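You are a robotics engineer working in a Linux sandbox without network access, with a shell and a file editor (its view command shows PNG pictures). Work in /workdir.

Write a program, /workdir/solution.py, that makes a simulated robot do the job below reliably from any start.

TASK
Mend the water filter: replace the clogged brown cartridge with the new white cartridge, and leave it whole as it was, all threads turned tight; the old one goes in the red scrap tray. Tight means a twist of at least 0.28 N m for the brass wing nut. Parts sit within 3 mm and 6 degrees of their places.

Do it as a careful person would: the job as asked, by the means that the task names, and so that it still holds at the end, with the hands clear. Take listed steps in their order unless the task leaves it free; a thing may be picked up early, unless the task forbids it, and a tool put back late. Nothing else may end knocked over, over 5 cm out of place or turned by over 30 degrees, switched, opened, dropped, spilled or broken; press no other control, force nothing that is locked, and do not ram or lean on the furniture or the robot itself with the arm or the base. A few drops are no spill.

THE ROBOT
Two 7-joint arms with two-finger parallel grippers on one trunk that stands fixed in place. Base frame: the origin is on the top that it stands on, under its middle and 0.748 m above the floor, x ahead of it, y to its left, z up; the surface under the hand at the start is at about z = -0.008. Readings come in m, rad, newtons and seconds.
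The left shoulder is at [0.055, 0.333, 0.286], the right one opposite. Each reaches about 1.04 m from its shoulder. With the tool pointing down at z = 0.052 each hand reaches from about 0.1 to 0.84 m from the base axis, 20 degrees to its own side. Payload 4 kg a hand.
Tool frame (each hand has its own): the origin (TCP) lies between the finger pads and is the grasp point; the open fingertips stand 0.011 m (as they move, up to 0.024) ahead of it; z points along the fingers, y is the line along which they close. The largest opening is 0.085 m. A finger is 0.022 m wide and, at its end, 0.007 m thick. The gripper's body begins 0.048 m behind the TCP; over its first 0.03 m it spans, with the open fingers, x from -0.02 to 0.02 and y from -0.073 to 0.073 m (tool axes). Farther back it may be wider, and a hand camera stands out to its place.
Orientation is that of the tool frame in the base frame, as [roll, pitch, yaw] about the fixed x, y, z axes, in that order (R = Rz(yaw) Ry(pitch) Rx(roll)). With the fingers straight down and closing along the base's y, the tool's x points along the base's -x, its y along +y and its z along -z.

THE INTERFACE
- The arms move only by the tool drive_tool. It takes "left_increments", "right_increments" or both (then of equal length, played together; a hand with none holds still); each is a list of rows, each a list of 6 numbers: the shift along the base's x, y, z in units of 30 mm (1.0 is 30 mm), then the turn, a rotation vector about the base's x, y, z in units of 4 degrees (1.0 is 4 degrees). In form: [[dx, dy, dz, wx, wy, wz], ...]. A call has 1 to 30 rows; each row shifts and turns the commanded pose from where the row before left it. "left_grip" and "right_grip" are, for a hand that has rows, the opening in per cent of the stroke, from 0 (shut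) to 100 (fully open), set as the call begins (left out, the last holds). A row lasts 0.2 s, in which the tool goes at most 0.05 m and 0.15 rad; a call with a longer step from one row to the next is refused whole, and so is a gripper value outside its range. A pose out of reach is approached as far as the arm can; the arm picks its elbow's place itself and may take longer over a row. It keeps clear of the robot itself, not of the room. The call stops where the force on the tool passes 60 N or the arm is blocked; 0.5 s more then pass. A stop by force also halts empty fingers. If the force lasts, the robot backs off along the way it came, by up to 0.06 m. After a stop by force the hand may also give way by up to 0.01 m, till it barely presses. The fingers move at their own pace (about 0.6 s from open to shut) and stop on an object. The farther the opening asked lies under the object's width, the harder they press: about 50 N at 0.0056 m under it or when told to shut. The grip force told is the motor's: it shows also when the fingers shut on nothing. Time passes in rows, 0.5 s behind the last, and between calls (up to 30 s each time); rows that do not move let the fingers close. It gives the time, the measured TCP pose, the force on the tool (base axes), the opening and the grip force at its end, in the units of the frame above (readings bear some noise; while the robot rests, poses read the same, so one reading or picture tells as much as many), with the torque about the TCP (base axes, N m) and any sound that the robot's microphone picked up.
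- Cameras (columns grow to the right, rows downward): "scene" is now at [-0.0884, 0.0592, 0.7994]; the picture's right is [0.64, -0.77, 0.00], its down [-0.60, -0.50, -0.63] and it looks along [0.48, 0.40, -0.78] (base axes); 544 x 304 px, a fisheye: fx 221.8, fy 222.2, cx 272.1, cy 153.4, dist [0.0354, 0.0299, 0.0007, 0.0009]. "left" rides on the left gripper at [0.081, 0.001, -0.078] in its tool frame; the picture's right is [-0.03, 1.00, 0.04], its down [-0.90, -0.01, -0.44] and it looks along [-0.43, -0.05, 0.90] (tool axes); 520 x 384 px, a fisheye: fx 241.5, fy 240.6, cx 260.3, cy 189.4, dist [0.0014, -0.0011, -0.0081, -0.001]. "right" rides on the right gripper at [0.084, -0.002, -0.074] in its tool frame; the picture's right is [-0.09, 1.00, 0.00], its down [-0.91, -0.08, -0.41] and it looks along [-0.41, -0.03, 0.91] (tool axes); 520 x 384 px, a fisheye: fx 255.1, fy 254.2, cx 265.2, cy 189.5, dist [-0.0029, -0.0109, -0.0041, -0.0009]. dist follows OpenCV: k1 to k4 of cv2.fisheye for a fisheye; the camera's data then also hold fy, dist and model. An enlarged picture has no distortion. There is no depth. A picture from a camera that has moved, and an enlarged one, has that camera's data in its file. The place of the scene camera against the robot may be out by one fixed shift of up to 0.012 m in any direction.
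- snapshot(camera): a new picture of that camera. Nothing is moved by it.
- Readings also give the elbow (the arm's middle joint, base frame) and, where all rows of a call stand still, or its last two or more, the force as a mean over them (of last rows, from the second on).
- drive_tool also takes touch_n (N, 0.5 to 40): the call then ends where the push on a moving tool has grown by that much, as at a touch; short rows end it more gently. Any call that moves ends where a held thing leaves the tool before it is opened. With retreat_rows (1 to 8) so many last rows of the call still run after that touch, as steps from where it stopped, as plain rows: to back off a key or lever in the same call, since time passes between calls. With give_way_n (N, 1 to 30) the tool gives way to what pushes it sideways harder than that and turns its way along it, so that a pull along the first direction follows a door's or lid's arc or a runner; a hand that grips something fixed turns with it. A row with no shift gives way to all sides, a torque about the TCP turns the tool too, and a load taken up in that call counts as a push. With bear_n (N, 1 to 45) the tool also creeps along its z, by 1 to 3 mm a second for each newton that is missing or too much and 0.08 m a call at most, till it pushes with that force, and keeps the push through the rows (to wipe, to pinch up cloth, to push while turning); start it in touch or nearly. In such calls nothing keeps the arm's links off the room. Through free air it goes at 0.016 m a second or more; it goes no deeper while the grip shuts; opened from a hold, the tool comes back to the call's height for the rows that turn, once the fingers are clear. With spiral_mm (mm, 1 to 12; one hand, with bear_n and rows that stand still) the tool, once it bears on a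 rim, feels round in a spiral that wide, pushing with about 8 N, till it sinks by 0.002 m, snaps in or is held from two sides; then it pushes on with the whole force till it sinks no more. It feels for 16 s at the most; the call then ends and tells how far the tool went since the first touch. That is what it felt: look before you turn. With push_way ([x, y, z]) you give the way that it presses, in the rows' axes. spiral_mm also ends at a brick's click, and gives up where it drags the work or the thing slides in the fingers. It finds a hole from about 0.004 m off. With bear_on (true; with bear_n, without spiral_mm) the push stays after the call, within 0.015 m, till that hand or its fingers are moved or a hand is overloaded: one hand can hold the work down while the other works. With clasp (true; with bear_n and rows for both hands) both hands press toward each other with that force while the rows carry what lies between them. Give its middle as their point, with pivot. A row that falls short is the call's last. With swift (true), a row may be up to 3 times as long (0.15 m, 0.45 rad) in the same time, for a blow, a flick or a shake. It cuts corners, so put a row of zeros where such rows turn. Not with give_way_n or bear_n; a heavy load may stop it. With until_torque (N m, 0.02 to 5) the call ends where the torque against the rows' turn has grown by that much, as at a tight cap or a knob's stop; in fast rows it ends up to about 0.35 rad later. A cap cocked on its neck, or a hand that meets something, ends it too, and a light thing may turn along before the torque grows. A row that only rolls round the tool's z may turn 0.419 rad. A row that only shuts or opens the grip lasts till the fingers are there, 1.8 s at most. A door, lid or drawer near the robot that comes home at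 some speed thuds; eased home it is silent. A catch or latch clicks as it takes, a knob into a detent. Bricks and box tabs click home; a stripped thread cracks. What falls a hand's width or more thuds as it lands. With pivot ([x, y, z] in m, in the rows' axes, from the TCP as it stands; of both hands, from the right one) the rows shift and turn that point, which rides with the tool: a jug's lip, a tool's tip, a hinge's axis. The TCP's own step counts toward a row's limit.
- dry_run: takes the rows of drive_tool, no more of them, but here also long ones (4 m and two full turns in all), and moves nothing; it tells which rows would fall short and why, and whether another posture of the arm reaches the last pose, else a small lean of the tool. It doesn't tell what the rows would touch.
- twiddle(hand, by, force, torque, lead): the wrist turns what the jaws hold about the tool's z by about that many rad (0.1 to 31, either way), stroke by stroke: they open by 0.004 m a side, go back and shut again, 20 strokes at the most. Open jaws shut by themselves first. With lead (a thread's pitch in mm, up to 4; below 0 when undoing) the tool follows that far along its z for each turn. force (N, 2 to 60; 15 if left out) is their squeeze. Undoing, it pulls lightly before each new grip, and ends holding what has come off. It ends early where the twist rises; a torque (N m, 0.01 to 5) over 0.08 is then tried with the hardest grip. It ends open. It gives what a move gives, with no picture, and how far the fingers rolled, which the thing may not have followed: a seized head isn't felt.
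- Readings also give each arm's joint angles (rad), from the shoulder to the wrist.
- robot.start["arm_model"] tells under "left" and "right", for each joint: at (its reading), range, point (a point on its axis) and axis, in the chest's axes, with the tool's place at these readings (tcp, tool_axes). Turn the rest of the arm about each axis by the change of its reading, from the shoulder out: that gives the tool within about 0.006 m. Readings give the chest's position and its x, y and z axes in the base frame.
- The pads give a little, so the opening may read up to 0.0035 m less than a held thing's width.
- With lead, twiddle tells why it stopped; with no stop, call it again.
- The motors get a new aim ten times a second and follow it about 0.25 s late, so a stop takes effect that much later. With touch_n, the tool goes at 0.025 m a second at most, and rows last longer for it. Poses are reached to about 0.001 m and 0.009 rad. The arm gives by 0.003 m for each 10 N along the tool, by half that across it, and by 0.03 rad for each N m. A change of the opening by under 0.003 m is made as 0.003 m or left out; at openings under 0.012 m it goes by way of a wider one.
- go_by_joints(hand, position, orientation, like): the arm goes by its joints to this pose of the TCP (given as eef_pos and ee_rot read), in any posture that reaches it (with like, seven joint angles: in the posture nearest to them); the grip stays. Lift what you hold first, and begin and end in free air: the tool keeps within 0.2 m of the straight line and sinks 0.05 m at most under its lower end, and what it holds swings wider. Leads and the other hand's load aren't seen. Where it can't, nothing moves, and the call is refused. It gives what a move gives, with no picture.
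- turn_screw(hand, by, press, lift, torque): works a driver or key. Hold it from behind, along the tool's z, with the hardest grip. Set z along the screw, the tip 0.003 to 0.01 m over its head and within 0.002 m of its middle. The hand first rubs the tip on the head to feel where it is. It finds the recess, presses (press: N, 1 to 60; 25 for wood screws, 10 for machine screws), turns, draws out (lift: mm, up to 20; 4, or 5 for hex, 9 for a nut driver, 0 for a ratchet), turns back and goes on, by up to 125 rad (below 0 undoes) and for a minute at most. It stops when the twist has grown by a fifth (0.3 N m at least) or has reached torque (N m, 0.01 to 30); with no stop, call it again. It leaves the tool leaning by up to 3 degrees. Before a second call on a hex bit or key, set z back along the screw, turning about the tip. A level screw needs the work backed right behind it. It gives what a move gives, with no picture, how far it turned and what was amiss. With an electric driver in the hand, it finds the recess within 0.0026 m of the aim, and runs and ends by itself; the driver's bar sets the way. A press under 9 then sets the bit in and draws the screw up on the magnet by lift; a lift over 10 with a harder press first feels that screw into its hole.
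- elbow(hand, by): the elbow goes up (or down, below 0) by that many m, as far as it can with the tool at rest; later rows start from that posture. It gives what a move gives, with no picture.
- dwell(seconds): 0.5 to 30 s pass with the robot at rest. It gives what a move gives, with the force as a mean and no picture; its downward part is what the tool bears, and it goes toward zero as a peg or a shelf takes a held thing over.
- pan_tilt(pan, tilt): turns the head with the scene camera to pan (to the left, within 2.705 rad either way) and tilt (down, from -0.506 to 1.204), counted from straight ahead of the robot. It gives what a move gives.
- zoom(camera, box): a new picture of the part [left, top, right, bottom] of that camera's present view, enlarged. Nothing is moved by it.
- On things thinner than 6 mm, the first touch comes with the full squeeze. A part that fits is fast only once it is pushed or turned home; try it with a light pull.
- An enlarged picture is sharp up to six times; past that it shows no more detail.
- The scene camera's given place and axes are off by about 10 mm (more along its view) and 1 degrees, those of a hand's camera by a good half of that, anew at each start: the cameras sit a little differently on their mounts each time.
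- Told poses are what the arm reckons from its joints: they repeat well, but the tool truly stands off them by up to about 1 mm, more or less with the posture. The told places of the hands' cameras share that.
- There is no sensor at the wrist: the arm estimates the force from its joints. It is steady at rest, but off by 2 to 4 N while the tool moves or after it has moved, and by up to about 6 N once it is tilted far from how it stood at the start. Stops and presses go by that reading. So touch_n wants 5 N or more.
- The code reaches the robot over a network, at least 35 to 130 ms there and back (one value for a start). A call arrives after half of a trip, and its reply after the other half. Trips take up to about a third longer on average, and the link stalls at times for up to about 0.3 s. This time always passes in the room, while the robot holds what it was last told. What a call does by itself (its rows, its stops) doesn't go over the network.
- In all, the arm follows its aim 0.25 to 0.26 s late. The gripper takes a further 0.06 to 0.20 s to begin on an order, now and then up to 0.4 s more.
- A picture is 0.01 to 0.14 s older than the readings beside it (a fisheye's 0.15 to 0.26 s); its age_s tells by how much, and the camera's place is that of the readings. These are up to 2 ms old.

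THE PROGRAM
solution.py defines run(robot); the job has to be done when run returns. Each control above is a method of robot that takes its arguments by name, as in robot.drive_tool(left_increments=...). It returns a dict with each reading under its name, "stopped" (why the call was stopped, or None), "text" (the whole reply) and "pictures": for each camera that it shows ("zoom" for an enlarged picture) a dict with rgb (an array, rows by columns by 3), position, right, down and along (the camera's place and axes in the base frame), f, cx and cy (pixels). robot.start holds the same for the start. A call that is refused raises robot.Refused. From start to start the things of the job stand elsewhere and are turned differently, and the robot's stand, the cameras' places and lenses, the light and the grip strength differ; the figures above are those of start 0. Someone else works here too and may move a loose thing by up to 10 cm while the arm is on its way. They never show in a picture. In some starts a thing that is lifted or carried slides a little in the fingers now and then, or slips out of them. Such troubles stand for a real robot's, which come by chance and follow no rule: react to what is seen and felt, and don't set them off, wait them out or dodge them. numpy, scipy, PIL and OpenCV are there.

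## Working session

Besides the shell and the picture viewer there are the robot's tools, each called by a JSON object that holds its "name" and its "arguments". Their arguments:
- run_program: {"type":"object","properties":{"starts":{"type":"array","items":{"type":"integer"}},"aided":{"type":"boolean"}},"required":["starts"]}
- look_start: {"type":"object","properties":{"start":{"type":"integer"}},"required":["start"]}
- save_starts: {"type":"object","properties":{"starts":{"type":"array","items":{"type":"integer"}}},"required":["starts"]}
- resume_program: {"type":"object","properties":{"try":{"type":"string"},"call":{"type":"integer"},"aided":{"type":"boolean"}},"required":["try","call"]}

Start 0 reads:
clock: 0.0
left_eef_pos: [0.3204, 0.4392, 0.4276]
left_ee_rot: [3.142, 0.0, 3.141]
left_ft_force: [0.0, 0.1, 0.0]
left_torque: [-0.01, 0.0, 0.01]
left_gripper_width: 0.0852
left_gripper_force: 0.0
left_joint angles: [-1.019, -0.07, -0.553, 1.527, -0.037, 1.672, -2.679]
left_elbow: [0.0368, 0.3051, 0.705]
right_eef_pos: [0.3742, 0.0377, 0.3453]
right_ee_rot: [3.141, 0.0, 3.142]
right_ft_force: [-0.1, 0.1, 0.0]
right_torque: [0.02, -0.03, 0.0]
right_gripper_width: 0.0852
right_gripper_force: 0.1
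right_joint angles: [0.871, 0.414, 0.017, 1.208, -0.007, 1.52, 2.286]
right_elbow: [0.1732, -0.2039, 0.6711]
chest position: [0.0001, 0.0001, 0.2858]
chest axes: [[1.0, 0.0002, 0.0], [-0.0002, 1.0, 0.0], [0.0, 0.0, 1.0]]
head pan, tilt: [0.691, 0.892]
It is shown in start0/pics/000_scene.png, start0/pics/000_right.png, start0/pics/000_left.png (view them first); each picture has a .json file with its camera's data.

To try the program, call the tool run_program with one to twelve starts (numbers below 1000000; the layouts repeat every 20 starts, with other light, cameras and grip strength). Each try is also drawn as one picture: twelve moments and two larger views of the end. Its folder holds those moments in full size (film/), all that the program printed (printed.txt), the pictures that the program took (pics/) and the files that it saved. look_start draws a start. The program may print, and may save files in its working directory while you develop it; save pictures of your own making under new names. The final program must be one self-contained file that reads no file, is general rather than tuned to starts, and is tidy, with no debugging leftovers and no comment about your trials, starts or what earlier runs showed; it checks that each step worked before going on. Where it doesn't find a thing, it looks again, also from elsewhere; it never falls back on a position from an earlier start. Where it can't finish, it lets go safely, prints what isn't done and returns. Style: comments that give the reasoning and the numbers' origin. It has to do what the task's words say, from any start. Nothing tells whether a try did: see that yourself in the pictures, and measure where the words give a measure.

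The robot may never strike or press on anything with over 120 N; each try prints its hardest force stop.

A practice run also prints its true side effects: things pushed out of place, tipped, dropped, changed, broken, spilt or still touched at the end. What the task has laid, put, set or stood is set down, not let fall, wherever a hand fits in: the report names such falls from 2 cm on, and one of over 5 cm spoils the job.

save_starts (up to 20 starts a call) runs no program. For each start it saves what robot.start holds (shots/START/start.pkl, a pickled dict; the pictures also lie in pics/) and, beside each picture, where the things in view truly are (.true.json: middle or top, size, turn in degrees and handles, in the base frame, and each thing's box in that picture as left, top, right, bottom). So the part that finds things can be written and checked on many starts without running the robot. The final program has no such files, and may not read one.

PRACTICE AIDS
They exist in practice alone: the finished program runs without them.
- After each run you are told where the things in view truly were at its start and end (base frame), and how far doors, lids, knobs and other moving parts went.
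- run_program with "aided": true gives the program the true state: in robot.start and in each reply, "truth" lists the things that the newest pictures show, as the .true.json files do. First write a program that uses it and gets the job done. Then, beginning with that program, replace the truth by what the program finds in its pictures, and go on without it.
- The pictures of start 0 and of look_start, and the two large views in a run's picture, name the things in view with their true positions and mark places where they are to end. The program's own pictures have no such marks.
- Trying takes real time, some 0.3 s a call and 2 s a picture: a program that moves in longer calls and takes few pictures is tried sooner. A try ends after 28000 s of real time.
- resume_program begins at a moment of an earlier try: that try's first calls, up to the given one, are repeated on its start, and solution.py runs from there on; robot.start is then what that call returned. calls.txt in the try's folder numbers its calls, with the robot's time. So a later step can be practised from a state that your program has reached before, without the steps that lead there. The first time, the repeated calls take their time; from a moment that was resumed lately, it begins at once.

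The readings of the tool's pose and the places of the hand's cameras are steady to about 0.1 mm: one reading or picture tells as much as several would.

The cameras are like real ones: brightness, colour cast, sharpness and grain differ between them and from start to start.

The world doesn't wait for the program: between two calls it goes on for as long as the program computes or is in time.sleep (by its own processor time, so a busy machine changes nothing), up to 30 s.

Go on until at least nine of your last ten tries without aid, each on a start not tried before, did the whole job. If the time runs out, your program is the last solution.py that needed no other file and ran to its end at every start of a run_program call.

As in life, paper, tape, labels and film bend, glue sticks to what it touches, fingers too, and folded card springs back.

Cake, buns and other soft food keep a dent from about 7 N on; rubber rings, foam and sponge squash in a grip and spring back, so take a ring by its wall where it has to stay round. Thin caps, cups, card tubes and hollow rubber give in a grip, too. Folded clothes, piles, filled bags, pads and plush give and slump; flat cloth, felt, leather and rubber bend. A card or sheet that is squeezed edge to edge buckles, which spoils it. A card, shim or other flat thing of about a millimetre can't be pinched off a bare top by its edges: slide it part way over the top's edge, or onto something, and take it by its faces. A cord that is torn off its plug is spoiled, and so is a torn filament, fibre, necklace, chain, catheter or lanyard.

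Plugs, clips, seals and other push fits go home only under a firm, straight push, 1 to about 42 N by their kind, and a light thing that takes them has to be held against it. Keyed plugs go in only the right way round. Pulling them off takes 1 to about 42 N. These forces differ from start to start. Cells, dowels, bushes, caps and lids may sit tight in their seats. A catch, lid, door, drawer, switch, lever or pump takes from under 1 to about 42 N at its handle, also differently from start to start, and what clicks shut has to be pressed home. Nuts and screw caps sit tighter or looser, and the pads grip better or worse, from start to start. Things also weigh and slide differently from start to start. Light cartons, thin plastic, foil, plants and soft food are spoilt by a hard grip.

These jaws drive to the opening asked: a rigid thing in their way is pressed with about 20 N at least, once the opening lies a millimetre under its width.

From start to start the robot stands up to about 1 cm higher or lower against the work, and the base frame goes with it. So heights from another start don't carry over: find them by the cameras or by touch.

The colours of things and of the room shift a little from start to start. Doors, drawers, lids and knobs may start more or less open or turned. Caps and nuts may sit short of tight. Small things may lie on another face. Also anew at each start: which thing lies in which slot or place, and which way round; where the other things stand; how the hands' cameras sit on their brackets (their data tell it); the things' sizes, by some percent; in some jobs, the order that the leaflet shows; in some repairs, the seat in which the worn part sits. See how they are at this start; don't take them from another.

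```bash
cd /workdir && ls -laR . | head -50 && cat start0/pics/*.json; nproc; free -g; python3 -c "import cv2, scipy, numpy; print(cv2.__version__, scipy.__version__, numpy.__version__)"; python3 --version
```

```text
.:
total 16
drwxr-xr-x  4 agent agent 4096 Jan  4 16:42 .
drwxr-xr-x 22 root  root  4096 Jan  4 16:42 ..
drwxr-xr-x  2 agent agent 4096 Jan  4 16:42 pics
drwxr-xr-x  3 agent agent 4096 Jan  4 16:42 start0

./pics:
total 8
drwxr-xr-x 2 agent agent 4096 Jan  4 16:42 .
drwxr-xr-x 4 agent agent 4096 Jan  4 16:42 ..

./start0:
total 12
drwxr-xr-x 3 agent agent 4096 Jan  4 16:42 .
drwxr-xr-x 4 agent agent 4096 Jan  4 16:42 ..
drwxr-xr-x 2 agent agent 4096 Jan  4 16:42 pics

./start0/pics:
total 892
drwxr-xr-x 2 agent agent   4096 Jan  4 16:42 .
drwxr-xr-x 3 agent agent   4096 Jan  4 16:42 ..
-rw-r--r-- 1 agent agent    276 Jan  1  1970 000_left.json
-rw-r--r-- 1 agent agent 313954 Jan  1  1970 000_left.png
-rw-r--r-- 1 agent agent    277 Jan  1  1970 000_right.json
-rw-r--r-- 1 agent agent 324135 Jan  1  1970 000_right.png
-rw-r--r-- 1 agent agent    274 Jan  1  1970 000_scene.json
-rw-r--r-- 1 agent agent 248426 Jan  1  1970 000_scene.png
{"position": [0.2392, 0.4392, 0.506], "right": [0.0287, 0.9989, -0.0374], "down": [0.9004, -0.0096, 0.4349], "along": [0.4341, -0.0462, -0.8997], "f": 241.5, "cx": 260.3, "cy": 189.4, "fy": 240.6, "dist": [0.0014, -0.0011, -0.0081, -0.001], "model": "fisheye", "age_s": 0.246}{"position": [0.2914, 0.0356, 0.4203], "right": [0.0885, 0.9961, 0.003], "down": [0.9087, -0.0819, 0.4092], "along": [0.4079, -0.0335, -0.9125], "f": 255.1, "cx": 265.2, "cy": 189.5, "fy": 254.2, "dist": [-0.0029, -0.0109, -0.0041, -0.0009], "model": "fisheye", "age_s": 0.218}{"position": [-0.0884, 0.0592, 0.7994], "right": [0.6382, -0.7699, 0.0], "down":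 [-0.5995, -0.4969, -0.6274], "along": [0.4831, 0.4004, -0.7787], "f": 221.8, "cx": 272.1, "cy": 153.4, "fy": 222.2, "dist": [0.0354, 0.0299, 0.0007, 0.0009], "model": "fisheye", "age_s": 0.179}2
               total        used        free      shared  buff/cache   available
Mem:               3           0           3           0           0           3
Swap:              0           0           0
4.12.0 1.16.1 2.3.5
Python 3.13.15
```

View /workdir/start0/pics/000_scene.png

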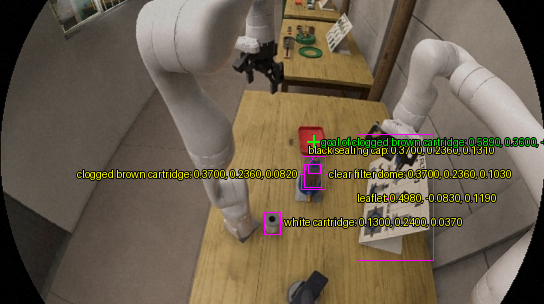

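View /workdir/start0/pics/000_right.png

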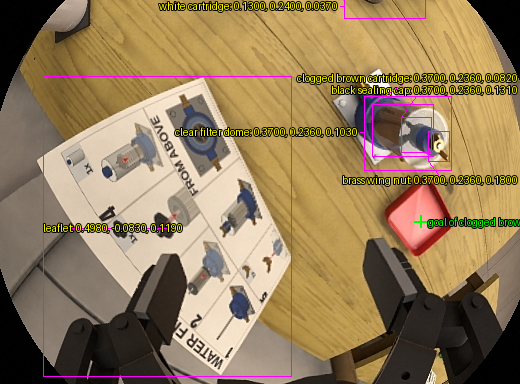

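View /workdir/start0/pics/000_left.png

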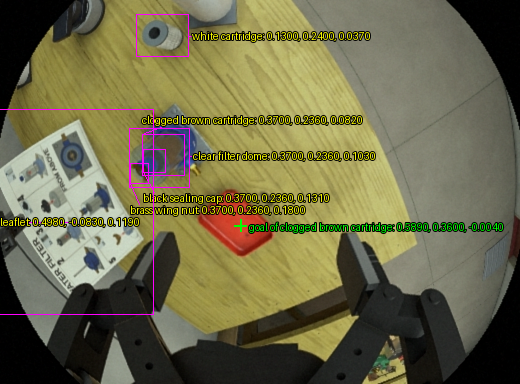

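{"name": "save_starts", "arguments": {"starts": [0,1,2,3,4,5,6,7,8,9,10,11,12,13,14,15,16,17,18,19]}}

```text
shots/0: start.pkl, pics/000_scene.true.json, pics/000_right.true.json, pics/000_left.true.json
shots/1: start.pkl, pics/000_scene.true.json, pics/000_right.true.json, pics/000_left.true.json
shots/2: start.pkl, pics/000_scene.true.json, pics/000_right.true.json, pics/000_left.true.json
shots/3: start.pkl, pics/000_scene.true.json, pics/000_right.true.json, pics/000_left.true.json
shots/4: start.pkl, pics/000_scene.true.json, pics/000_right.true.json, pics/000_left.true.json
shots/5: start.pkl, pics/000_scene.true.json, pics/000_right.true.json, pics/000_left.true.json
shots/6: start.pkl, pics/000_scene.true.json, pics/000_right.true.json, pics/000_left.true.json
shots/7: start.pkl, pics/000_scene.true.json, pics/000_right.true.json, pics/000_left.true.json
shots/8: start.pkl, pics/000_scene.true.json, pics/000_right.true.json, pics/000_left.true.json
shots/9: start.pkl, pics/000_scene.true.json, pics/000_right.true.json, pics/000_left.true.json
shots/10: start.pkl, pics/000_scene.true.json, pics/000_right.true.json, pics/000_left.true.json
shots/11: start.pkl, pics/000_scene.true.json, pics/000_right.true.json, pics/000_left.true.json
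shots/12: start.pkl, pics/000_scene.true.json, pics/000_right.true.json, pics/000_left.true.json
shots/13: start.pkl, pics/000_scene.true.json, pics/000_right.true.json, pics/000_left.true.json
shots/14: start.pkl, pics/000_scene.true.json, pics/000_right.true.json, pics/000_left.true.json
shots/15: start.pkl, pics/000_scene.true.json, pics/000_right.true.json, pics/000_left.true.json
shots/16: start.pkl, pics/000_scene.true.json, pics/000_right.true.json, pics/000_left.true.json
shots/17: start.pkl, pics/000_scene.true.json, pics/000_right.true.json, pics/000_left.true.json
shots/18: start.pkl, pics/000_scene.true.json, pics/000_right.true.json, pics/000_left.true.json
shots/19: start.pkl, pics/000_scene.true.json, pics/000_right.true.json, pics/000_left.true.json
```

{"name": "look_start", "arguments": {"start": 1}}

```text
clock: 0.0
left_eef_pos: [0.3663, 0.0872, 0.4175]
left_ee_rot: [3.141, -0.001, -3.142]
left_ft_force: [0.0, 0.0, 0.0]
left_torque: [0.0, 0.0, 0.0]
left_gripper_width: 0.0852
left_gripper_force: 0.0
left_joint angles: [0.478, 0.197, -0.248, 1.29, 0.049, 1.66, 2.424]
left_elbow: [0.1341, 0.2981, 0.699]
right_eef_pos: [0.3149, -0.2049, 0.4261]
right_ee_rot: [-3.142, -0.002, -3.141]
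right_ft_force: [0.1, 0.0, 0.0]
right_torque: [0.0, 0.0, 0.01]
right_gripper_width: 0.0852
right_gripper_force: 0.1
right_joint angles: [1.401, -0.136, 0.812, 1.564, 0.098, 1.672, 2.557]
right_elbow: [0.0579, -0.383, 0.7029]
chest position: [0.0, 0.0001, 0.2859]
chest axes: [[1.0, 0.0, 0.0], [0.0, 1.0, 0.0], [0.0, 0.0, 1.0]]
head pan, tilt: [-0.093, 1.012]
pictures: runs/002_start1/pics/000_scene.png, runs/002_start1/pics/000_right.png, runs/002_start1/pics/000_left.png
```

```bash
cd /workdir && ls -R shots/0 runs; for c in scene right left; do cat shots/0/pics/000_$c.true.json; echo; done; python3 -c "
import pickle
s=pickle.load(open('shots/0/start.pkl','rb'))
for k,v in s.items():
    if k=='pictures':
        for c,p in v.items(): print(c,{a:(b if a!='rgb' else b.shape) for a,b in p.items()})
    else: print(k,repr(v))
"
```

```text
runs:
002_start1

runs/002_start1:
pics

runs/002_start1/pics:
000_left.json
000_left.png
000_right.json
000_right.png
000_scene.json
000_scene.png

shots/0:
pics
start.pkl

shots/0/pics:
000_left.json
000_left.png
000_left.true.json
000_right.json
000_right.png
000_right.true.json
000_scene.json
000_scene.png
000_scene.true.json
{"time_s": 0.0, "things": [{"name": "white cartridge", "centre": [0.13, 0.24, 0.037], "size": [0.053, 0.053, 0.09], "yaw": 86.0, "tilt": 0, "foot_top_z": [-0.008, 0.083], "box": [264, 212, 280, 234]}, {"name": "black sealing cap", "centre": [0.37, 0.236, 0.131], "size": [0.043, 0.043, 0.024], "yaw": -146.0, "tilt": 0, "foot_top_z": [0.119, 0.142], "box": [308, 164, 320, 173]}, {"name": "clear filter dome", "centre": [0.37, 0.236, 0.103], "size": [0.08, 0.08, 0.132], "yaw": -146.0, "tilt": 0, "foot_top_z": [0.036, 0.169], "box": [301, 156, 325, 189]}, {"name": "brass wing nut", "centre": [0.37, 0.236, 0.18], "size":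 [0.037, 0.017, 0.022], "yaw": -146.0, "tilt": 0, "foot_top_z": [0.169, 0.19]}, {"name": "clogged brown cartridge", "centre": [0.37, 0.236, 0.082], "size": [0.053, 0.053, 0.09], "yaw": -146.0, "tilt": 0, "foot_top_z": [0.036, 0.127], "box": [304, 164, 321, 187]}, {"name": "bore scrap", "top": [0.589, 0.36, -0.004], "size": [0.165, 0.123], "yaw": -140.0}, {"name": "leaflet", "centre": [0.498, -0.083, 0.119], "size": [0.4, 0.184, 0.253], "yaw": -162.0, "tilt": 0, "foot_top_z": [-0.008, 0.245], "box": [357, 134, 433, 260]}]}
{"time_s": 0.0, "things": [{"name": "white cartridge", "centre": [0.13, 0.24, 0.037], "size": [0.053, 0.053, 0.09], "yaw": 86.0, "tilt": 0, "foot_top_z": [-0.008, 0.083], "box": [344, -49, 425, 18]}, {"name": "black sealing cap", "centre": [0.37, 0.236, 0.131], "size": [0.043, 0.043, 0.024], "yaw": -146.0, "tilt": 0, "foot_top_z": [0.119, 0.142], "box": [401, 117, 431, 152]}, {"name": "clear filter dome", "centre": [0.37, 0.236, 0.103], "size": [0.08, 0.08, 0.132], "yaw": -146.0, "tilt": 0, "foot_top_z": [0.036, 0.169], "box": [364, 96, 451, 170]}, {"name": "brass wing nut", "centre": [0.37, 0.236, 0.18], "size": [0.037, 0.017, 0.022], "yaw": -146.0, "tilt": 0, "foot_top_z": [0.169, 0.19], "box": [428, 131, 449, 161]}, {"name": "clogged brown cartridge", "centre": [0.37, 0.236, 0.082], "size": [0.053, 0.053, 0.09], "yaw": -146.0, "tilt": 0, "foot_top_z": [0.036, 0.127], "box": [372, 104, 433, 156]}, {"name": "bore scrap", "top": [0.589, 0.36, -0.004], "size": [0.165, 0.123], "yaw": -140.0}, {"name": "leaflet", "centre": [0.498, -0.083, 0.119], "size": [0.4, 0.184, 0.253], "yaw": -162.0, "tilt": 0, "foot_top_z": [-0.008, 0.245], "box": [43, 76, 291, 376]}]}
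{"time_s": 0.0, "things": [{"name": "white cartridge", "centre": [0.13, 0.24, 0.037], "size": [0.053, 0.053, 0.09], "yaw": 86.0, "tilt": 0, "foot_top_z": [-0.008, 0.083], "box": [136, 14, 188, 56]}, {"name": "black sealing cap", "centre": [0.37, 0.236, 0.131], "size": [0.043, 0.043, 0.024], "yaw": -146.0, "tilt": 0, "foot_top_z": [0.119, 0.142], "box": [143, 149, 165, 172]}, {"name": "clear filter dome", "centre": [0.37, 0.236, 0.103], "size": [0.08, 0.08, 0.132], "yaw": -146.0, "tilt": 0, "foot_top_z": [0.036, 0.169], "box": [129, 128, 189, 187]}, {"name": "brass wing nut", "centre": [0.37, 0.236, 0.18], "size": [0.037, 0.017, 0.022], "yaw": -146.0, "tilt": 0, "foot_top_z": [0.169, 0.19], "box": [130, 163, 148, 183]}, {"name": "clogged brown cartridge", "centre": [0.37, 0.236, 0.082], "size": [0.053, 0.053, 0.09], "yaw": -146.0, "tilt": 0, "foot_top_z": [0.036, 0.127], "box": [142, 134, 184, 175]}, {"name": "bore scrap", "top": [0.589, 0.36, -0.004], "size": [0.165, 0.123], "yaw": -140.0}, {"name": "leaflet", "centre": [0.498, -0.083, 0.119], "size": [0.4, 0.184, 0.253], "yaw": -162.0, "tilt": 0, "foot_top_z": [-0.008, 0.245], "box": [-3, 109, 153, 314]}]}
stopped None
text 'clock: 0.0\nleft_eef_pos: [0.3204, 0.4392, 0.4276]\nleft_ee_rot: [3.142, 0.0, 3.141]\nleft_ft_force: [0.0, 0.1, 0.0]\nleft_torque: [-0.01, 0.0, 0.01]\nleft_gripper_width: 0.0852\nleft_gripper_force: 0.0\nleft_joint angles: [-1.019, -0.07, -0.553, 1.527, -0.037, 1.672, -2.679]\nleft_elbow: [0.0368, 0.3051, 0.705]\nright_eef_pos: [0.3742, 0.0377, 0.3453]\nright_ee_rot: [3.141, 0.0, 3.142]\nright_ft_force: [-0.1, 0.1, 0.0]\nright_torque: [0.02, -0.03, 0.0]\nright_gripper_width: 0.0852\nright_gripper_force: 0.1\nright_joint angles: [0.871, 0.414, 0.017, 1.208, -0.007, 1.52, 2.286]\nright_elbow: [0.1732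, -0.2039, 0.6711]\nchest position: [0.0001, 0.0001, 0.2858]\nchest axes: [[1.0, 0.0002, 0.0], [-0.0002, 1.0, 0.0], [0.0, 0.0, 1.0]]\nhead pan, tilt: [0.691, 0.892]'
clock 0.0
left_eef_pos [0.3204, 0.4392, 0.4276]
left_ee_rot [3.142, 0.0, 3.141]
left_ft_force [0.0, 0.1, 0.0]
left_torque [-0.01, 0.0, 0.01]
left_gripper_width 0.0852
left_gripper_force 0.0
left_joint angles [-1.019, -0.07, -0.553, 1.527, -0.037, 1.672, -2.679]
left_elbow [0.0368, 0.3051, 0.705]
right_eef_pos [0.3742, 0.0377, 0.3453]
right_ee_rot [3.141, 0.0, 3.142]
right_ft_force [-0.1, 0.1, 0.0]
right_torque [0.02, -0.03, 0.0]
right_gripper_width 0.0852
right_gripper_force 0.1
right_joint angles [0.871, 0.414, 0.017, 1.208, -0.007, 1.52, 2.286]
right_elbow [0.1732, -0.2039, 0.6711]
chest position [0.0001, 0.0001, 0.2858]
chest axes [[1.0, 0.0002, 0.0], [-0.0002, 1.0, 0.0], [0.0, 0.0, 1.0]]
head pan, tilt [0.691, 0.892]
scene {'position': array([-0.0884,  0.0592,  0.7994]), 'right': array([ 0.6382, -0.7699,  0.    ]), 'down': array([-0.5995, -0.4969, -0.6274]), 'along': array([ 0.4831,  0.4004, -0.7787]), 'f': 221.8, 'cx': 272.1, 'cy': 153.4, 'fy': 222.2, 'dist': array([0.0354, 0.0299, 0.0007, 0.0009]), 'model': 'fisheye', 'age_s': 0.179, 'rgb': (304, 544, 3)}
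right {'position': array([0.2914, 0.0356, 0.4203]), 'right': array([0.0885, 0.9961, 0.003 ]), 'down': array([ 0.9087, -0.0819,  0.4092]), 'along': array([ 0.4079, -0.0335, -0.9125]), 'f': 255.1, 'cx': 265.2, 'cy': 189.5, 'fy': 254.2, 'dist': array([-0.0029, -0.0109, -0.0041, -0.0009]), 'model': 'fisheye', 'age_s': 0.218, 'rgb': (384, 520, 3)}
left {'position': array([0.2392, 0.4392, 0.506 ]), 'right': array([ 0.0287,  0.9989, -0.0374]), 'down': array([ 0.9004, -0.0096,  0.4349]), 'along': array([ 0.4341, -0.0462, -0.8997]), 'f': 241.5, 'cx': 260.3, 'cy': 189.4, 'fy': 240.6, 'dist': array([ 0.0014, -0.0011, -0.0081, -0.001 ]), 'model': 'fisheye', 'age_s': 0.246, 'rgb': (384, 520, 3)}
arm_model {'left': {'at': [-1.01945, -0.07034, -0.55397, 1.52804, -0.03665, 1.67237, -2.67891], 'range': [[-3.05433, 3.05433], [-2.19911, 2.19911], [-3.05433, 3.05433], [0.03491, 2.53073], [-3.05433, 3.05433], [-2.04204, 2.04204], [-3.05433, 3.05433]], 'point': [[0.06, 0.33, -0.1283], [0.0554, 0.3328, 0.0], [0.0423, 0.3236, 0.2099], [0.0374, 0.3053, 0.4195], [0.2258, 0.3922, 0.4406], [0.3201, 0.4391, 0.4515], [0.3203, 0.4391, 0.284]], 'axis': [[0.0, 0.0, -1.0], [-0.8518, 0.5238, 0.0], [-0.0368, -0.0598, 0.9975], [-0.4496, 0.8925, 0.0369], [0.8901, 0.4441, 0.1023], [-0.4465, 0.8948, 0.0005], [0.0006, 0.0008, -1.0]], 'slides': [False, False, False, False, False, False, False], 'tcp': [0.3204, 0.4392, 0.142], 'tool_axes': [[-1.0, -0.0002, -0.0006], [-0.0002, 1.0, 0.0008], [0.0006, 0.0008, -1.0]]}, 'right': {'at': [0.87074, 0.41452, 0.01676, 1.20759, -0.00663, 1.51931, 2.28708], 'range': [[-3.05433, 3.05433], [-2.19911, 2.19911], [-3.05433, 3.05433], [0.03491, 2.53073], [-3.05433, 3.05433], [-2.04204, 2.04204], [-3.05433, 3.05433]], 'point': [[0.06, -0.33, -0.1283], [0.0641, -0.3335, 0.0], [0.1236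, -0.2728, 0.1926], [0.1733, -0.2038, 0.3851], [0.3051, -0.0425, 0.3744], [0.3744, 0.0374, 0.369], [0.3743, 0.0375, 0.2015]], 'axis': [[0.0, 0.0, 1.0], [-0.7648, 0.6442, 0.0], [-0.2594, -0.308, -0.9153], [-0.7548, 0.6559, -0.0068], [-0.6554, -0.7536, 0.0513], [-0.7546, 0.6562, -0.0002], [-0.0003, 0.0, 1.0]], 'slides': [False, False, False, False, False, False, False], 'tcp': [0.3744, 0.0375, 0.0595], 'tool_axes': [[-1.0, -0.0005, -0.0003], [-0.0005, 1.0, 0.0], [0.0003, 0.0, -1.0]]}}
```

View /workdir/runs/002_start1/pics/000_scene.png

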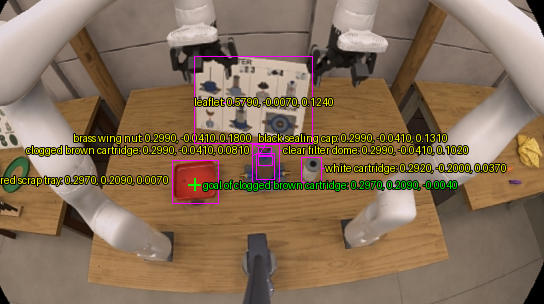

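```bash
cd /workdir && cat > tab.py <<'E'
import json,pickle,sys,numpy as np
def truth(s):
    T={}
    for c in ['scene','right','left']:
        for t in json.load(open(f'shots/{s}/pics/000_{c}.true.json'))['things']:
            T.setdefault(t['name'],t)
    return T
if __name__=='__main__':
  for s in map(int,sys.argv[1:]):
    st=pickle.load(open(f'shots/{s}/start.pkl','rb'))
    print('==',s,'L',st['left_eef_pos'],'R',st['right_eef_pos'],st['head pan, tilt'], st['chest position'])
    for n,t in sorted(truth(s).items()):
        print('   ',n.ljust(25),t.get('centre',t.get('top')),t['size'],t['yaw'],t.get('tilt'),t.get('foot_top_z'), {k:v for k,v in t.items() if k not in('name','centre','top','size','yaw','tilt','foot_top_z','box')} or '')
E
python3 tab.py $(seq 0 19)
python3 -c "
import pickle,numpy as np
from PIL import Image
for k in range(2):
    ims=[pickle.load(open(f'shots/{s}/start.pkl','rb'))['pictures']['scene']['rgb'] for s in range(k*10,k*10+10)]
    ims+= [ims[0]*0]*2
    Image.fromarray(np.vstack([np.hstack(ims[i*3:i*3+3]) for i in range(4)])).save(f'pics/sheet{k}.png')
"
```

```text
== 0 L [0.3204, 0.4392, 0.4276] R [0.3742, 0.0377, 0.3453] [0.691, 0.892] [0.0001, 0.0001, 0.2858]
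    black sealing cap         [0.37, 0.236, 0.131] [0.043, 0.043, 0.024] -146.0 0 [0.119, 0.142] 
    bore scrap                [0.589, 0.36, -0.004] [0.165, 0.123] -140.0 None None 
    brass wing nut            [0.37, 0.236, 0.18] [0.037, 0.017, 0.022] -146.0 0 [0.169, 0.19] 
    clear filter dome         [0.37, 0.236, 0.103] [0.08, 0.08, 0.132] -146.0 0 [0.036, 0.169] 
    clogged brown cartridge   [0.37, 0.236, 0.082] [0.053, 0.053, 0.09] -146.0 0 [0.036, 0.127] 
    leaflet                   [0.498, -0.083, 0.119] [0.4, 0.184, 0.253] -162.0 0 [-0.008, 0.245] 
    white cartridge           [0.13, 0.24, 0.037] [0.053, 0.053, 0.09] 86.0 0 [-0.008, 0.083] 
== 1 L [0.3663, 0.0872, 0.4175] R [0.3149, -0.2049, 0.4261] [-0.093, 1.012] [0.0, 0.0001, 0.2859]
    black sealing cap         [0.299, -0.041, 0.131] [0.043, 0.043, 0.024] -91.0 0 [0.119, 0.143] 
    bore scrap                [0.297, 0.209, -0.004] [0.147, 0.133] -87.0 None None 
    brass wing nut            [0.299, -0.041, 0.18] [0.038, 0.017, 0.022] -91.0 0 [0.169, 0.191] 
    clear filter dome         [0.299, -0.041, 0.102] [0.08, 0.08, 0.133] -91.0 0 [0.036, 0.169] 
    clogged brown cartridge   [0.299, -0.041, 0.081] [0.053, 0.053, 0.091] -91.0 0 [0.036, 0.127] 
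    leaflet                   [0.579, -0.007, 0.124] [0.42, 0.193, 0.265] -105.0 0 [-0.008, 0.257] 
    red scrap tray            [0.297, 0.209, 0.007] [0.153, 0.139, 0.03] -87.0 0 [-0.008, 0.022] 
    white cartridge           [0.292, -0.2, 0.037] [0.053, 0.053, 0.091] -159.0 0 [-0.008, 0.082] 
== 2 L [0.4289, 0.1644, 0.3604] R [0.3388, -0.1632, 0.474] [0.23, 0.817] [-0.0001, 0.0001, 0.2858]
    black sealing cap         [0.289, -0.019, 0.14] [0.047, 0.047, 0.026] -87.0 0 [0.127, 0.153] 
    bore scrap                [0.292, 0.235, -0.006] [0.15, 0.128] -80.0 None None 
    brass wing nut            [0.289, -0.019, 0.195] [0.04, 0.018, 0.023] -61.0 0 [0.183, 0.206] 
    clear filter dome         [0.289, -0.019, 0.11] [0.086, 0.086, 0.143] -87.0 0 [0.038, 0.181] 
    clogged brown cartridge   [0.289, -0.019, 0.087] [0.057, 0.057, 0.098] -87.0 0 [0.038, 0.136] 
    leaflet                   [0.504, 0.001, 0.127] [0.435, 0.199, 0.275] -95.0 0 [-0.01, 0.265] 
    red scrap tray            [0.292, 0.235, 0.006] [0.156, 0.135, 0.032] -80.0 0 [-0.01, 0.022] 
    white cartridge           [0.285, -0.23, 0.039] [0.057, 0.057, 0.098] -70.0 0 [-0.01, 0.088] 
== 3 L [0.3735, 0.0455, 0.4678] R [0.3076, -0.2161, 0.4801] [-0.443, 1.03] [-0.0001, -0.0, 0.2857]
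    black sealing cap         [0.322, -0.114, 0.138] [0.045, 0.045, 0.025] -79.0 0 [0.126, 0.15] 
    bore scrap                [0.267, 0.151, -0.002] [0.159, 0.122] -82.0 None None 
    brass wing nut            [0.322, -0.114, 0.19] [0.039, 0.017, 0.022] 180.0 0 [0.179, 0.201] 
    clear filter dome         [0.322, -0.114, 0.109] [0.083, 0.083, 0.138] -79.0 0 [0.04, 0.178] 
    clogged brown cartridge   [0.322, -0.114, 0.087] [0.055, 0.055, 0.094] -79.0 0 [0.04, 0.134] 
    white cartridge           [0.207, -0.174, 0.041] [0.055, 0.055, 0.094] 147.0 0 [-0.006, 0.088] 
== 4 L [0.4154, 0.5247, 0.3867] R [0.3763, 0.0074, 0.4079] [0.977, 1.201] [-0.0001, -0.0, 0.2858]
    black sealing cap         [0.336, 0.176, 0.123] [0.041, 0.041, 0.022] -138.0 0 [0.112, 0.134] 
    bore scrap                [0.521, 0.346, -0.003] [0.144, 0.117] -120.0 None None 
    brass wing nut            [0.336, 0.176, 0.169] [0.035, 0.016, 0.02] -138.0 0 [0.159, 0.179] 
    clear filter dome         [0.336, 0.176, 0.096] [0.075, 0.075, 0.125] -138.0 0 [0.034, 0.159] 
    clogged brown cartridge   [0.336, 0.176, 0.077] [0.05, 0.05, 0.085] -138.0 0 [0.034, 0.119] 
    leaflet                   [0.594, -0.025, 0.131] [0.438, 0.201, 0.277] -126.0 0 [-0.008, 0.269] 
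    red scrap tray            [0.521, 0.346, 0.008] [0.149, 0.122, 0.032] -120.0 0 [-0.008, 0.024] 
    white cartridge           [0.171, 0.064, 0.035] [0.05, 0.05, 0.085] 52.0 0 [-0.008, 0.078] 
== 5 L [0.3462, 0.149, 0.4093] R [0.3267, -0.1864, 0.3848] [-0.079, 1.126] [0.0001, -0.0, 0.2858]
    black sealing cap         [0.259, -0.026, 0.133] [0.043, 0.043, 0.024] -101.0 0 [0.121, 0.144] 
    bore scrap                [0.327, 0.232, -0.002] [0.149, 0.134] -84.0 None None 
    brass wing nut            [0.259, -0.026, 0.182] [0.037, 0.017, 0.022] -101.0 0 [0.171, 0.192] 
    clear filter dome         [0.259, -0.026, 0.105] [0.079, 0.079, 0.132] -101.0 0 [0.038, 0.171] 
    clogged brown cartridge   [0.259, -0.026, 0.084] [0.053, 0.053, 0.09] -101.0 0 [0.038, 0.129] 
    leaflet                   [0.564, -0.125, 0.125] [0.414, 0.19, 0.262] -92.0 0 [-0.006, 0.256] 
    red scrap tray            [0.327, 0.232, 0.009] [0.155, 0.14, 0.029] -84.0 0 [-0.006, 0.023] 
    white cartridge           [0.184, -0.228, 0.039] [0.053, 0.053, 0.09] -156.0 0 [-0.006, 0.085] 
== 6 L [0.3695, 0.2739, 0.3803] R [0.3691, -0.07, 0.3507] [0.661, 1.028] [0.0001, -0.0, 0.2857]
    black sealing cap         [0.503, 0.077, 0.135] [0.044, 0.044, 0.024] -177.0 0 [0.123, 0.147] 
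    bore scrap                [0.753, 0.087, -0.002] [0.145, 0.124] 165.0 None None 
    brass wing nut            [0.503, 0.077, 0.186] [0.038, 0.017, 0.022] -41.0 0 [0.175, 0.197] 
    clear filter dome         [0.503, 0.077, 0.106] [0.081, 0.081, 0.135] -177.0 0 [0.039, 0.174] 
    clogged brown cartridge   [0.503, 0.077, 0.085] [0.054, 0.054, 0.092] -177.0 0 [0.039, 0.131] 
    leaflet                   [0.431, -0.188, 0.123] [0.408, 0.187, 0.258] -167.0 0 [-0.006, 0.252] 
    white cartridge           [0.416, 0.196, 0.04] [0.054, 0.054, 0.092] -158.0 0 [-0.006, 0.086] 
== 7 L [0.3618, 0.103, 0.4246] R [0.3029, -0.2225, 0.4627] [0.602, 1.201] [0.0, 0.0, 0.2858]
    black sealing cap         [0.238, -0.056, 0.147] [0.047, 0.047, 0.026] -87.0 0 [0.134, 0.159] 
    bore scrap                [0.195, 0.206, 0.001] [0.158, 0.127] -74.0 None None 
    brass wing nut            [0.238, -0.056, 0.202] [0.04, 0.018, 0.023] 134.0 0 [0.19, 0.213] 
    clear filter dome         [0.238, -0.056, 0.116] [0.086, 0.086, 0.143] -87.0 0 [0.044, 0.188] 
    clogged brown cartridge   [0.238, -0.056, 0.093] [0.057, 0.057, 0.098] -87.0 0 [0.044, 0.142] 
    leaflet                   [0.574, -0.082, 0.137] [0.446, 0.204, 0.281] -90.0 0 [-0.003, 0.278] 
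    white cartridge           [0.212, -0.2, 0.045] [0.057, 0.057, 0.098] -61.0 0 [-0.003, 0.094] 
== 8 L [0.3655, 0.0896, 0.4436] R [0.3713, -0.2716, 0.3748] [0.054, 1.033] [-0.0001, -0.0001, 0.286]
    black sealing cap         [0.266, -0.088, 0.131] [0.042, 0.042, 0.023] -89.0 0 [0.12, 0.142] 
    bore scrap                [0.243, 0.188, 0.001] [0.146, 0.12] -72.0 None None 
    brass wing nut            [0.266, -0.088, 0.179] [0.036, 0.016, 0.021] -142.0 0 [0.169, 0.19] 
    clear filter dome         [0.266, -0.088, 0.104] [0.077, 0.077, 0.128] -89.0 0 [0.04, 0.168] 
    clogged brown cartridge   [0.266, -0.088, 0.084] [0.051, 0.051, 0.087] -89.0 0 [0.04, 0.127] 
    leaflet                   [0.535, -0.042, 0.129] [0.416, 0.191, 0.263] -101.0 0 [-0.003, 0.26] 
    white cartridge           [0.065, -0.219, 0.041] [0.051, 0.051, 0.087] 16.0 0 [-0.003, 0.085] 
== 9 L [0.4238, 0.176, 0.3739] R [0.3351, -0.1707, 0.4342] [-0.003, 1.164] [-0.0001, 0.0, 0.286]
    black sealing cap         [0.22, -0.027, 0.135] [0.044, 0.044, 0.024] -89.0 0 [0.123, 0.147] 
    bore scrap                [0.228, 0.217, -0.001] [0.146, 0.125] -105.0 None None 
    brass wing nut            [0.22, -0.027, 0.186] [0.038, 0.017, 0.022] 93.0 0 [0.175, 0.197] 
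    clear filter dome         [0.22, -0.027, 0.107] [0.08, 0.08, 0.134] -89.0 0 [0.04, 0.173] 
    clogged brown cartridge   [0.22, -0.027, 0.085] [0.054, 0.054, 0.091] -89.0 0 [0.04, 0.131] 
    leaflet                   [0.517, -0.105, 0.135] [0.441, 0.202, 0.279] -92.0 0 [-0.005, 0.274] 
    red scrap tray            [0.228, 0.217, 0.011] [0.152, 0.131, 0.031] -105.0 0 [-0.005, 0.026] 
    white cartridge           [0.242, -0.169, 0.041] [0.054, 0.054, 0.091] -115.0 0 [-0.005, 0.086] 
== 10 L [0.3598, 0.109, 0.3971] R [0.3301, -0.18, 0.3871] [0.447, 1.201] [0.0002, -0.0001, 0.2858]
    black sealing cap         [0.31, -0.037, 0.125] [0.042, 0.042, 0.023] -85.0 0 [0.113, 0.136] 
    bore scrap                [0.308, 0.205, -0.006] [0.145, 0.13] -82.0 None None 
    brass wing nut            [0.31, -0.037, 0.172] [0.036, 0.016, 0.021] -85.0 0 [0.162, 0.183] 
    clear filter dome         [0.31, -0.037, 0.098] [0.077, 0.077, 0.129] -85.0 0 [0.033, 0.162] 
    clogged brown cartridge   [0.31, -0.037, 0.077] [0.052, 0.052, 0.088] -85.0 0 [0.033, 0.121] 
    leaflet                   [0.616, -0.13, 0.119] [0.406, 0.186, 0.257] -105.0 0 [-0.01, 0.247] 
    red scrap tray            [0.308, 0.205, 0.006] [0.151, 0.136, 0.031] -82.0 0 [-0.01, 0.021] 
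    white cartridge           [0.287, -0.232, 0.034] [0.052, 0.052, 0.088] 127.0 0 [-0.01, 0.078] 
== 11 L [0.3346, 0.1712, 0.4032] R [0.4106, -0.205, 0.3798] [-0.309, 1.201] [0.0002, 0.0, 0.2856]
    black sealing cap         [0.573, 0.001, 0.14] [0.045, 0.045, 0.024] -179.0 0 [0.128, 0.152] 
    bore scrap                [0.844, 0.028, 0.0] [0.165, 0.124] 172.0 None None 
    brass wing nut            [0.573, 0.001, 0.191] [0.039, 0.017, 0.022] -17.0 0 [0.18, 0.202] 
    clear filter dome         [0.573, 0.001, 0.111] [0.082, 0.082, 0.137] -179.0 0 [0.042, 0.179] 
    clogged brown cartridge   [0.573, 0.001, 0.089] [0.055, 0.055, 0.094] -179.0 0 [0.042, 0.136] 
    leaflet                   [0.535, -0.294, 0.138] [0.448, 0.206, 0.283] -180.0 0 [-0.003, 0.28] 
    white cartridge           [0.426, -0.011, 0.043] [0.055, 0.055, 0.094] -75.0 0 [-0.003, 0.09] 
== 12 L [0.4543, 0.0706, 0.3792] R [0.3631, -0.2819, 0.4024] [-0.227, 1.145] [-0.0, 0.0003, 0.2857]
    black sealing cap         [0.279, -0.071, 0.128] [0.041, 0.041, 0.023] -87.0 0 [0.116, 0.139] 
    bore scrap                [0.241, 0.178, -0.001] [0.161, 0.118] -74.0 None None 
    brass wing nut            [0.279, -0.071, 0.176] [0.036, 0.016, 0.021] 13.0 0 [0.166, 0.186] 
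    clear filter dome         [0.279, -0.071, 0.101] [0.076, 0.076, 0.127] -87.0 0 [0.037, 0.164] 
    clogged brown cartridge   [0.279, -0.071, 0.081] [0.051, 0.051, 0.087] -87.0 0 [0.037, 0.124] 
    leaflet                   [0.556, -0.158, 0.121] [0.397, 0.182, 0.251] -92.0 0 [-0.005, 0.246] 
    red scrap tray            [0.241, 0.178, 0.01] [0.167, 0.124, 0.03] -74.0 0 [-0.005, 0.025] 
    white cartridge           [0.342, -0.228, 0.038] [0.051, 0.051, 0.087] -58.0 0 [-0.005, 0.082] 
== 13 L [0.2897, 0.3571, 0.4785] R [0.3693, 0.0721, 0.4093] [0.812, 1.201] [-0.0002, 0.0001, 0.2858]
    black sealing cap         [0.362, 0.185, 0.14] [0.046, 0.046, 0.025] -148.0 0 [0.127, 0.152] 
    bore scrap                [0.573, 0.321, -0.004] [0.154, 0.122] -164.0 None None 
    brass wing nut            [0.362, 0.185, 0.192] [0.04, 0.018, 0.023] -148.0 0 [0.18, 0.203] 
    clear filter dome         [0.362, 0.185, 0.11] [0.085, 0.085, 0.141] -148.0 0 [0.039, 0.18] 
    clogged brown cartridge   [0.362, 0.185, 0.087] [0.056, 0.056, 0.096] -148.0 0 [0.039, 0.136] 
    leaflet                   [0.513, -0.048, 0.127] [0.425, 0.195, 0.268] -138.0 0 [-0.008, 0.261] 
    white cartridge           [0.329, 0.35, 0.04] [0.056, 0.056, 0.096] -88.0 0 [-0.008, 0.088] 
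== 14 L [0.3523, 0.1333, 0.3977] R [0.4219, -0.1828, 0.3647] [-0.546, 1.201] [-0.0, -0.0001, 0.2858]
    black sealing cap         [0.319, -0.022, 0.144] [0.047, 0.047, 0.026] -85.0 0 [0.131, 0.157] 
    bore scrap                [0.319, 0.252, -0.002] [0.163, 0.119] -91.0 None None 
    brass wing nut            [0.319, -0.022, 0.198] [0.041, 0.018, 0.024] -85.0 0 [0.186, 0.209] 
    clear filter dome         [0.319, -0.022, 0.114] [0.087, 0.087, 0.144] -85.0 0 [0.042, 0.186] 
    clogged brown cartridge   [0.319, -0.022, 0.091] [0.058, 0.058, 0.098] -85.0 0 [0.042, 0.14] 
    leaflet                   [0.671, -0.049, 0.117] [0.392, 0.18, 0.248] -100.0 0 [-0.006, 0.241] 
    red scrap tray            [0.319, 0.252, 0.009] [0.169, 0.124, 0.03] -91.0 0 [-0.006, 0.024] 
    white cartridge           [0.137, -0.234, 0.043] [0.058, 0.058, 0.098] -63.0 0 [-0.006, 0.092] 
== 15 L [0.3597, 0.1099, 0.3679] R [0.3972, -0.2317, 0.3679] [0.426, 1.201] [-0.0002, -0.0, 0.2858]
    black sealing cap         [0.289, -0.018, 0.148] [0.047, 0.047, 0.025] -85.0 0 [0.136, 0.161] 
    bore scrap                [0.272, 0.254, 0.003] [0.161, 0.127] -89.0 None None 
    brass wing nut            [0.289, -0.018, 0.201] [0.04, 0.018, 0.023] -1.0 0 [0.19, 0.213] 
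    clear filter dome         [0.289, -0.018, 0.118] [0.086, 0.086, 0.143] -85.0 0 [0.047, 0.189] 
    clogged brown cartridge   [0.289, -0.018, 0.095] [0.057, 0.057, 0.097] -85.0 0 [0.047, 0.144] 
    leaflet                   [0.57, -0.067, 0.138] [0.44, 0.202, 0.278] -88.0 0 [-0.001, 0.277] 
    red scrap tray            [0.272, 0.254, 0.013] [0.167, 0.133, 0.029] -89.0 0 [-0.001, 0.028] 
    white cartridge           [0.353, -0.289, 0.048] [0.057, 0.057, 0.097] -16.0 0 [-0.001, 0.096] 
== 16 L [0.3282, 0.182, 0.3942] R [0.3542, -0.1271, 0.4474] [0.368, 0.977] [0.0, -0.0001, 0.2858]
    black sealing cap         [0.463, 0.026, 0.136] [0.044, 0.044, 0.024] -176.0 0 [0.124, 0.148] 
    bore scrap                [0.701, 0.05, -0.002] [0.166, 0.127] -164.0 None None 
    brass wing nut            [0.463, 0.026, 0.186] [0.038, 0.017, 0.022] -176.0 0 [0.175, 0.197] 
    clear filter dome         [0.463, 0.026, 0.107] [0.081, 0.081, 0.135] -176.0 0 [0.04, 0.175] 
    clogged brown cartridge   [0.463, 0.026, 0.086] [0.054, 0.054, 0.092] -176.0 0 [0.04, 0.132] 
    leaflet                   [0.396, -0.328, 0.132] [0.434, 0.199, 0.274] -164.0 0 [-0.005, 0.269] 
    white cartridge           [0.442, 0.114, 0.041] [0.054, 0.054, 0.092] -83.0 0 [-0.005, 0.087] 
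== 17 L [0.3621, 0.1007, 0.3768] R [0.3522, -0.1316, 0.4611] [0.621, 0.899] [0.0001, 0.0, 0.2859]
    black sealing cap         [0.267, -0.024, 0.13] [0.042, 0.042, 0.023] -76.0 0 [0.118, 0.141] 
    bore scrap                [0.199, 0.219, -0.001] [0.166, 0.121] -76.0 None None 
    brass wing nut            [0.267, -0.024, 0.177] [0.036, 0.016, 0.021] -76.0 0 [0.167, 0.188] 
    clear filter dome         [0.267, -0.024, 0.102] [0.077, 0.077, 0.129] -76.0 0 [0.038, 0.167] 
    clogged brown cartridge   [0.267, -0.024, 0.082] [0.052, 0.052, 0.088] -76.0 0 [0.038, 0.126] 
    leaflet                   [0.516, 0.117, 0.137] [0.449, 0.206, 0.283] -66.0 0 [-0.005, 0.279] 
    red scrap tray            [0.199, 0.219, 0.011] [0.172, 0.127, 0.031] -76.0 0 [-0.005, 0.027] 
    white cartridge           [0.302, -0.213, 0.039] [0.052, 0.052, 0.088] -28.0 0 [-0.005, 0.083] 
== 18 L [0.3696, 0.07, 0.4433] R [0.2971, -0.2307, 0.4166] [0.497, 1.201] [0.0001, -0.0001, 0.2857]
    black sealing cap         [0.259, -0.096, 0.123] [0.041, 0.041, 0.022] -87.0 0 [0.112, 0.134] 
    bore scrap                [0.253, 0.15, -0.003] [0.163, 0.12] -68.0 None None 
    brass wing nut            [0.259, -0.096, 0.169] [0.035, 0.016, 0.02] -87.0 0 [0.159, 0.179] 
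    clear filter dome         [0.259, -0.096, 0.097] [0.075, 0.075, 0.125] -87.0 0 [0.035, 0.159] 
    clogged brown cartridge   [0.259, -0.096, 0.077] [0.05, 0.05, 0.085] -87.0 0 [0.035, 0.12] 
    white cartridge           [0.386, -0.195, 0.035] [0.05, 0.05, 0.085] 106.0 0 [-0.007, 0.078] 
== 19 L [0.3239, 0.1914, 0.4375] R [0.4288, -0.1666, 0.3598] [0.075, 1.011] [0.0001, 0.0001, 0.2858]
    black sealing cap         [0.443, 0.076, 0.126] [0.042, 0.042, 0.023] -168.0 0 [0.115, 0.138] 
    bore scrap                [0.67, 0.141, -0.003] [0.166, 0.131] 178.0 None None 
    brass wing nut            [0.443, 0.076, 0.174] [0.036, 0.016, 0.021] -168.0 0 [0.163, 0.184] 
    clear filter dome         [0.443, 0.076, 0.099] [0.077, 0.077, 0.128] -168.0 0 [0.036, 0.163] 
    clogged brown cartridge   [0.443, 0.076, 0.079] [0.051, 0.051, 0.087] -168.0 0 [0.036, 0.123] 
    leaflet                   [0.596, -0.284, 0.117] [0.393, 0.18, 0.248] -164.0 0 [-0.007, 0.241] 
    white cartridge           [0.436, -0.092, 0.036] [0.051, 0.051, 0.087] -162.0 0 [-0.007, 0.08] 
```

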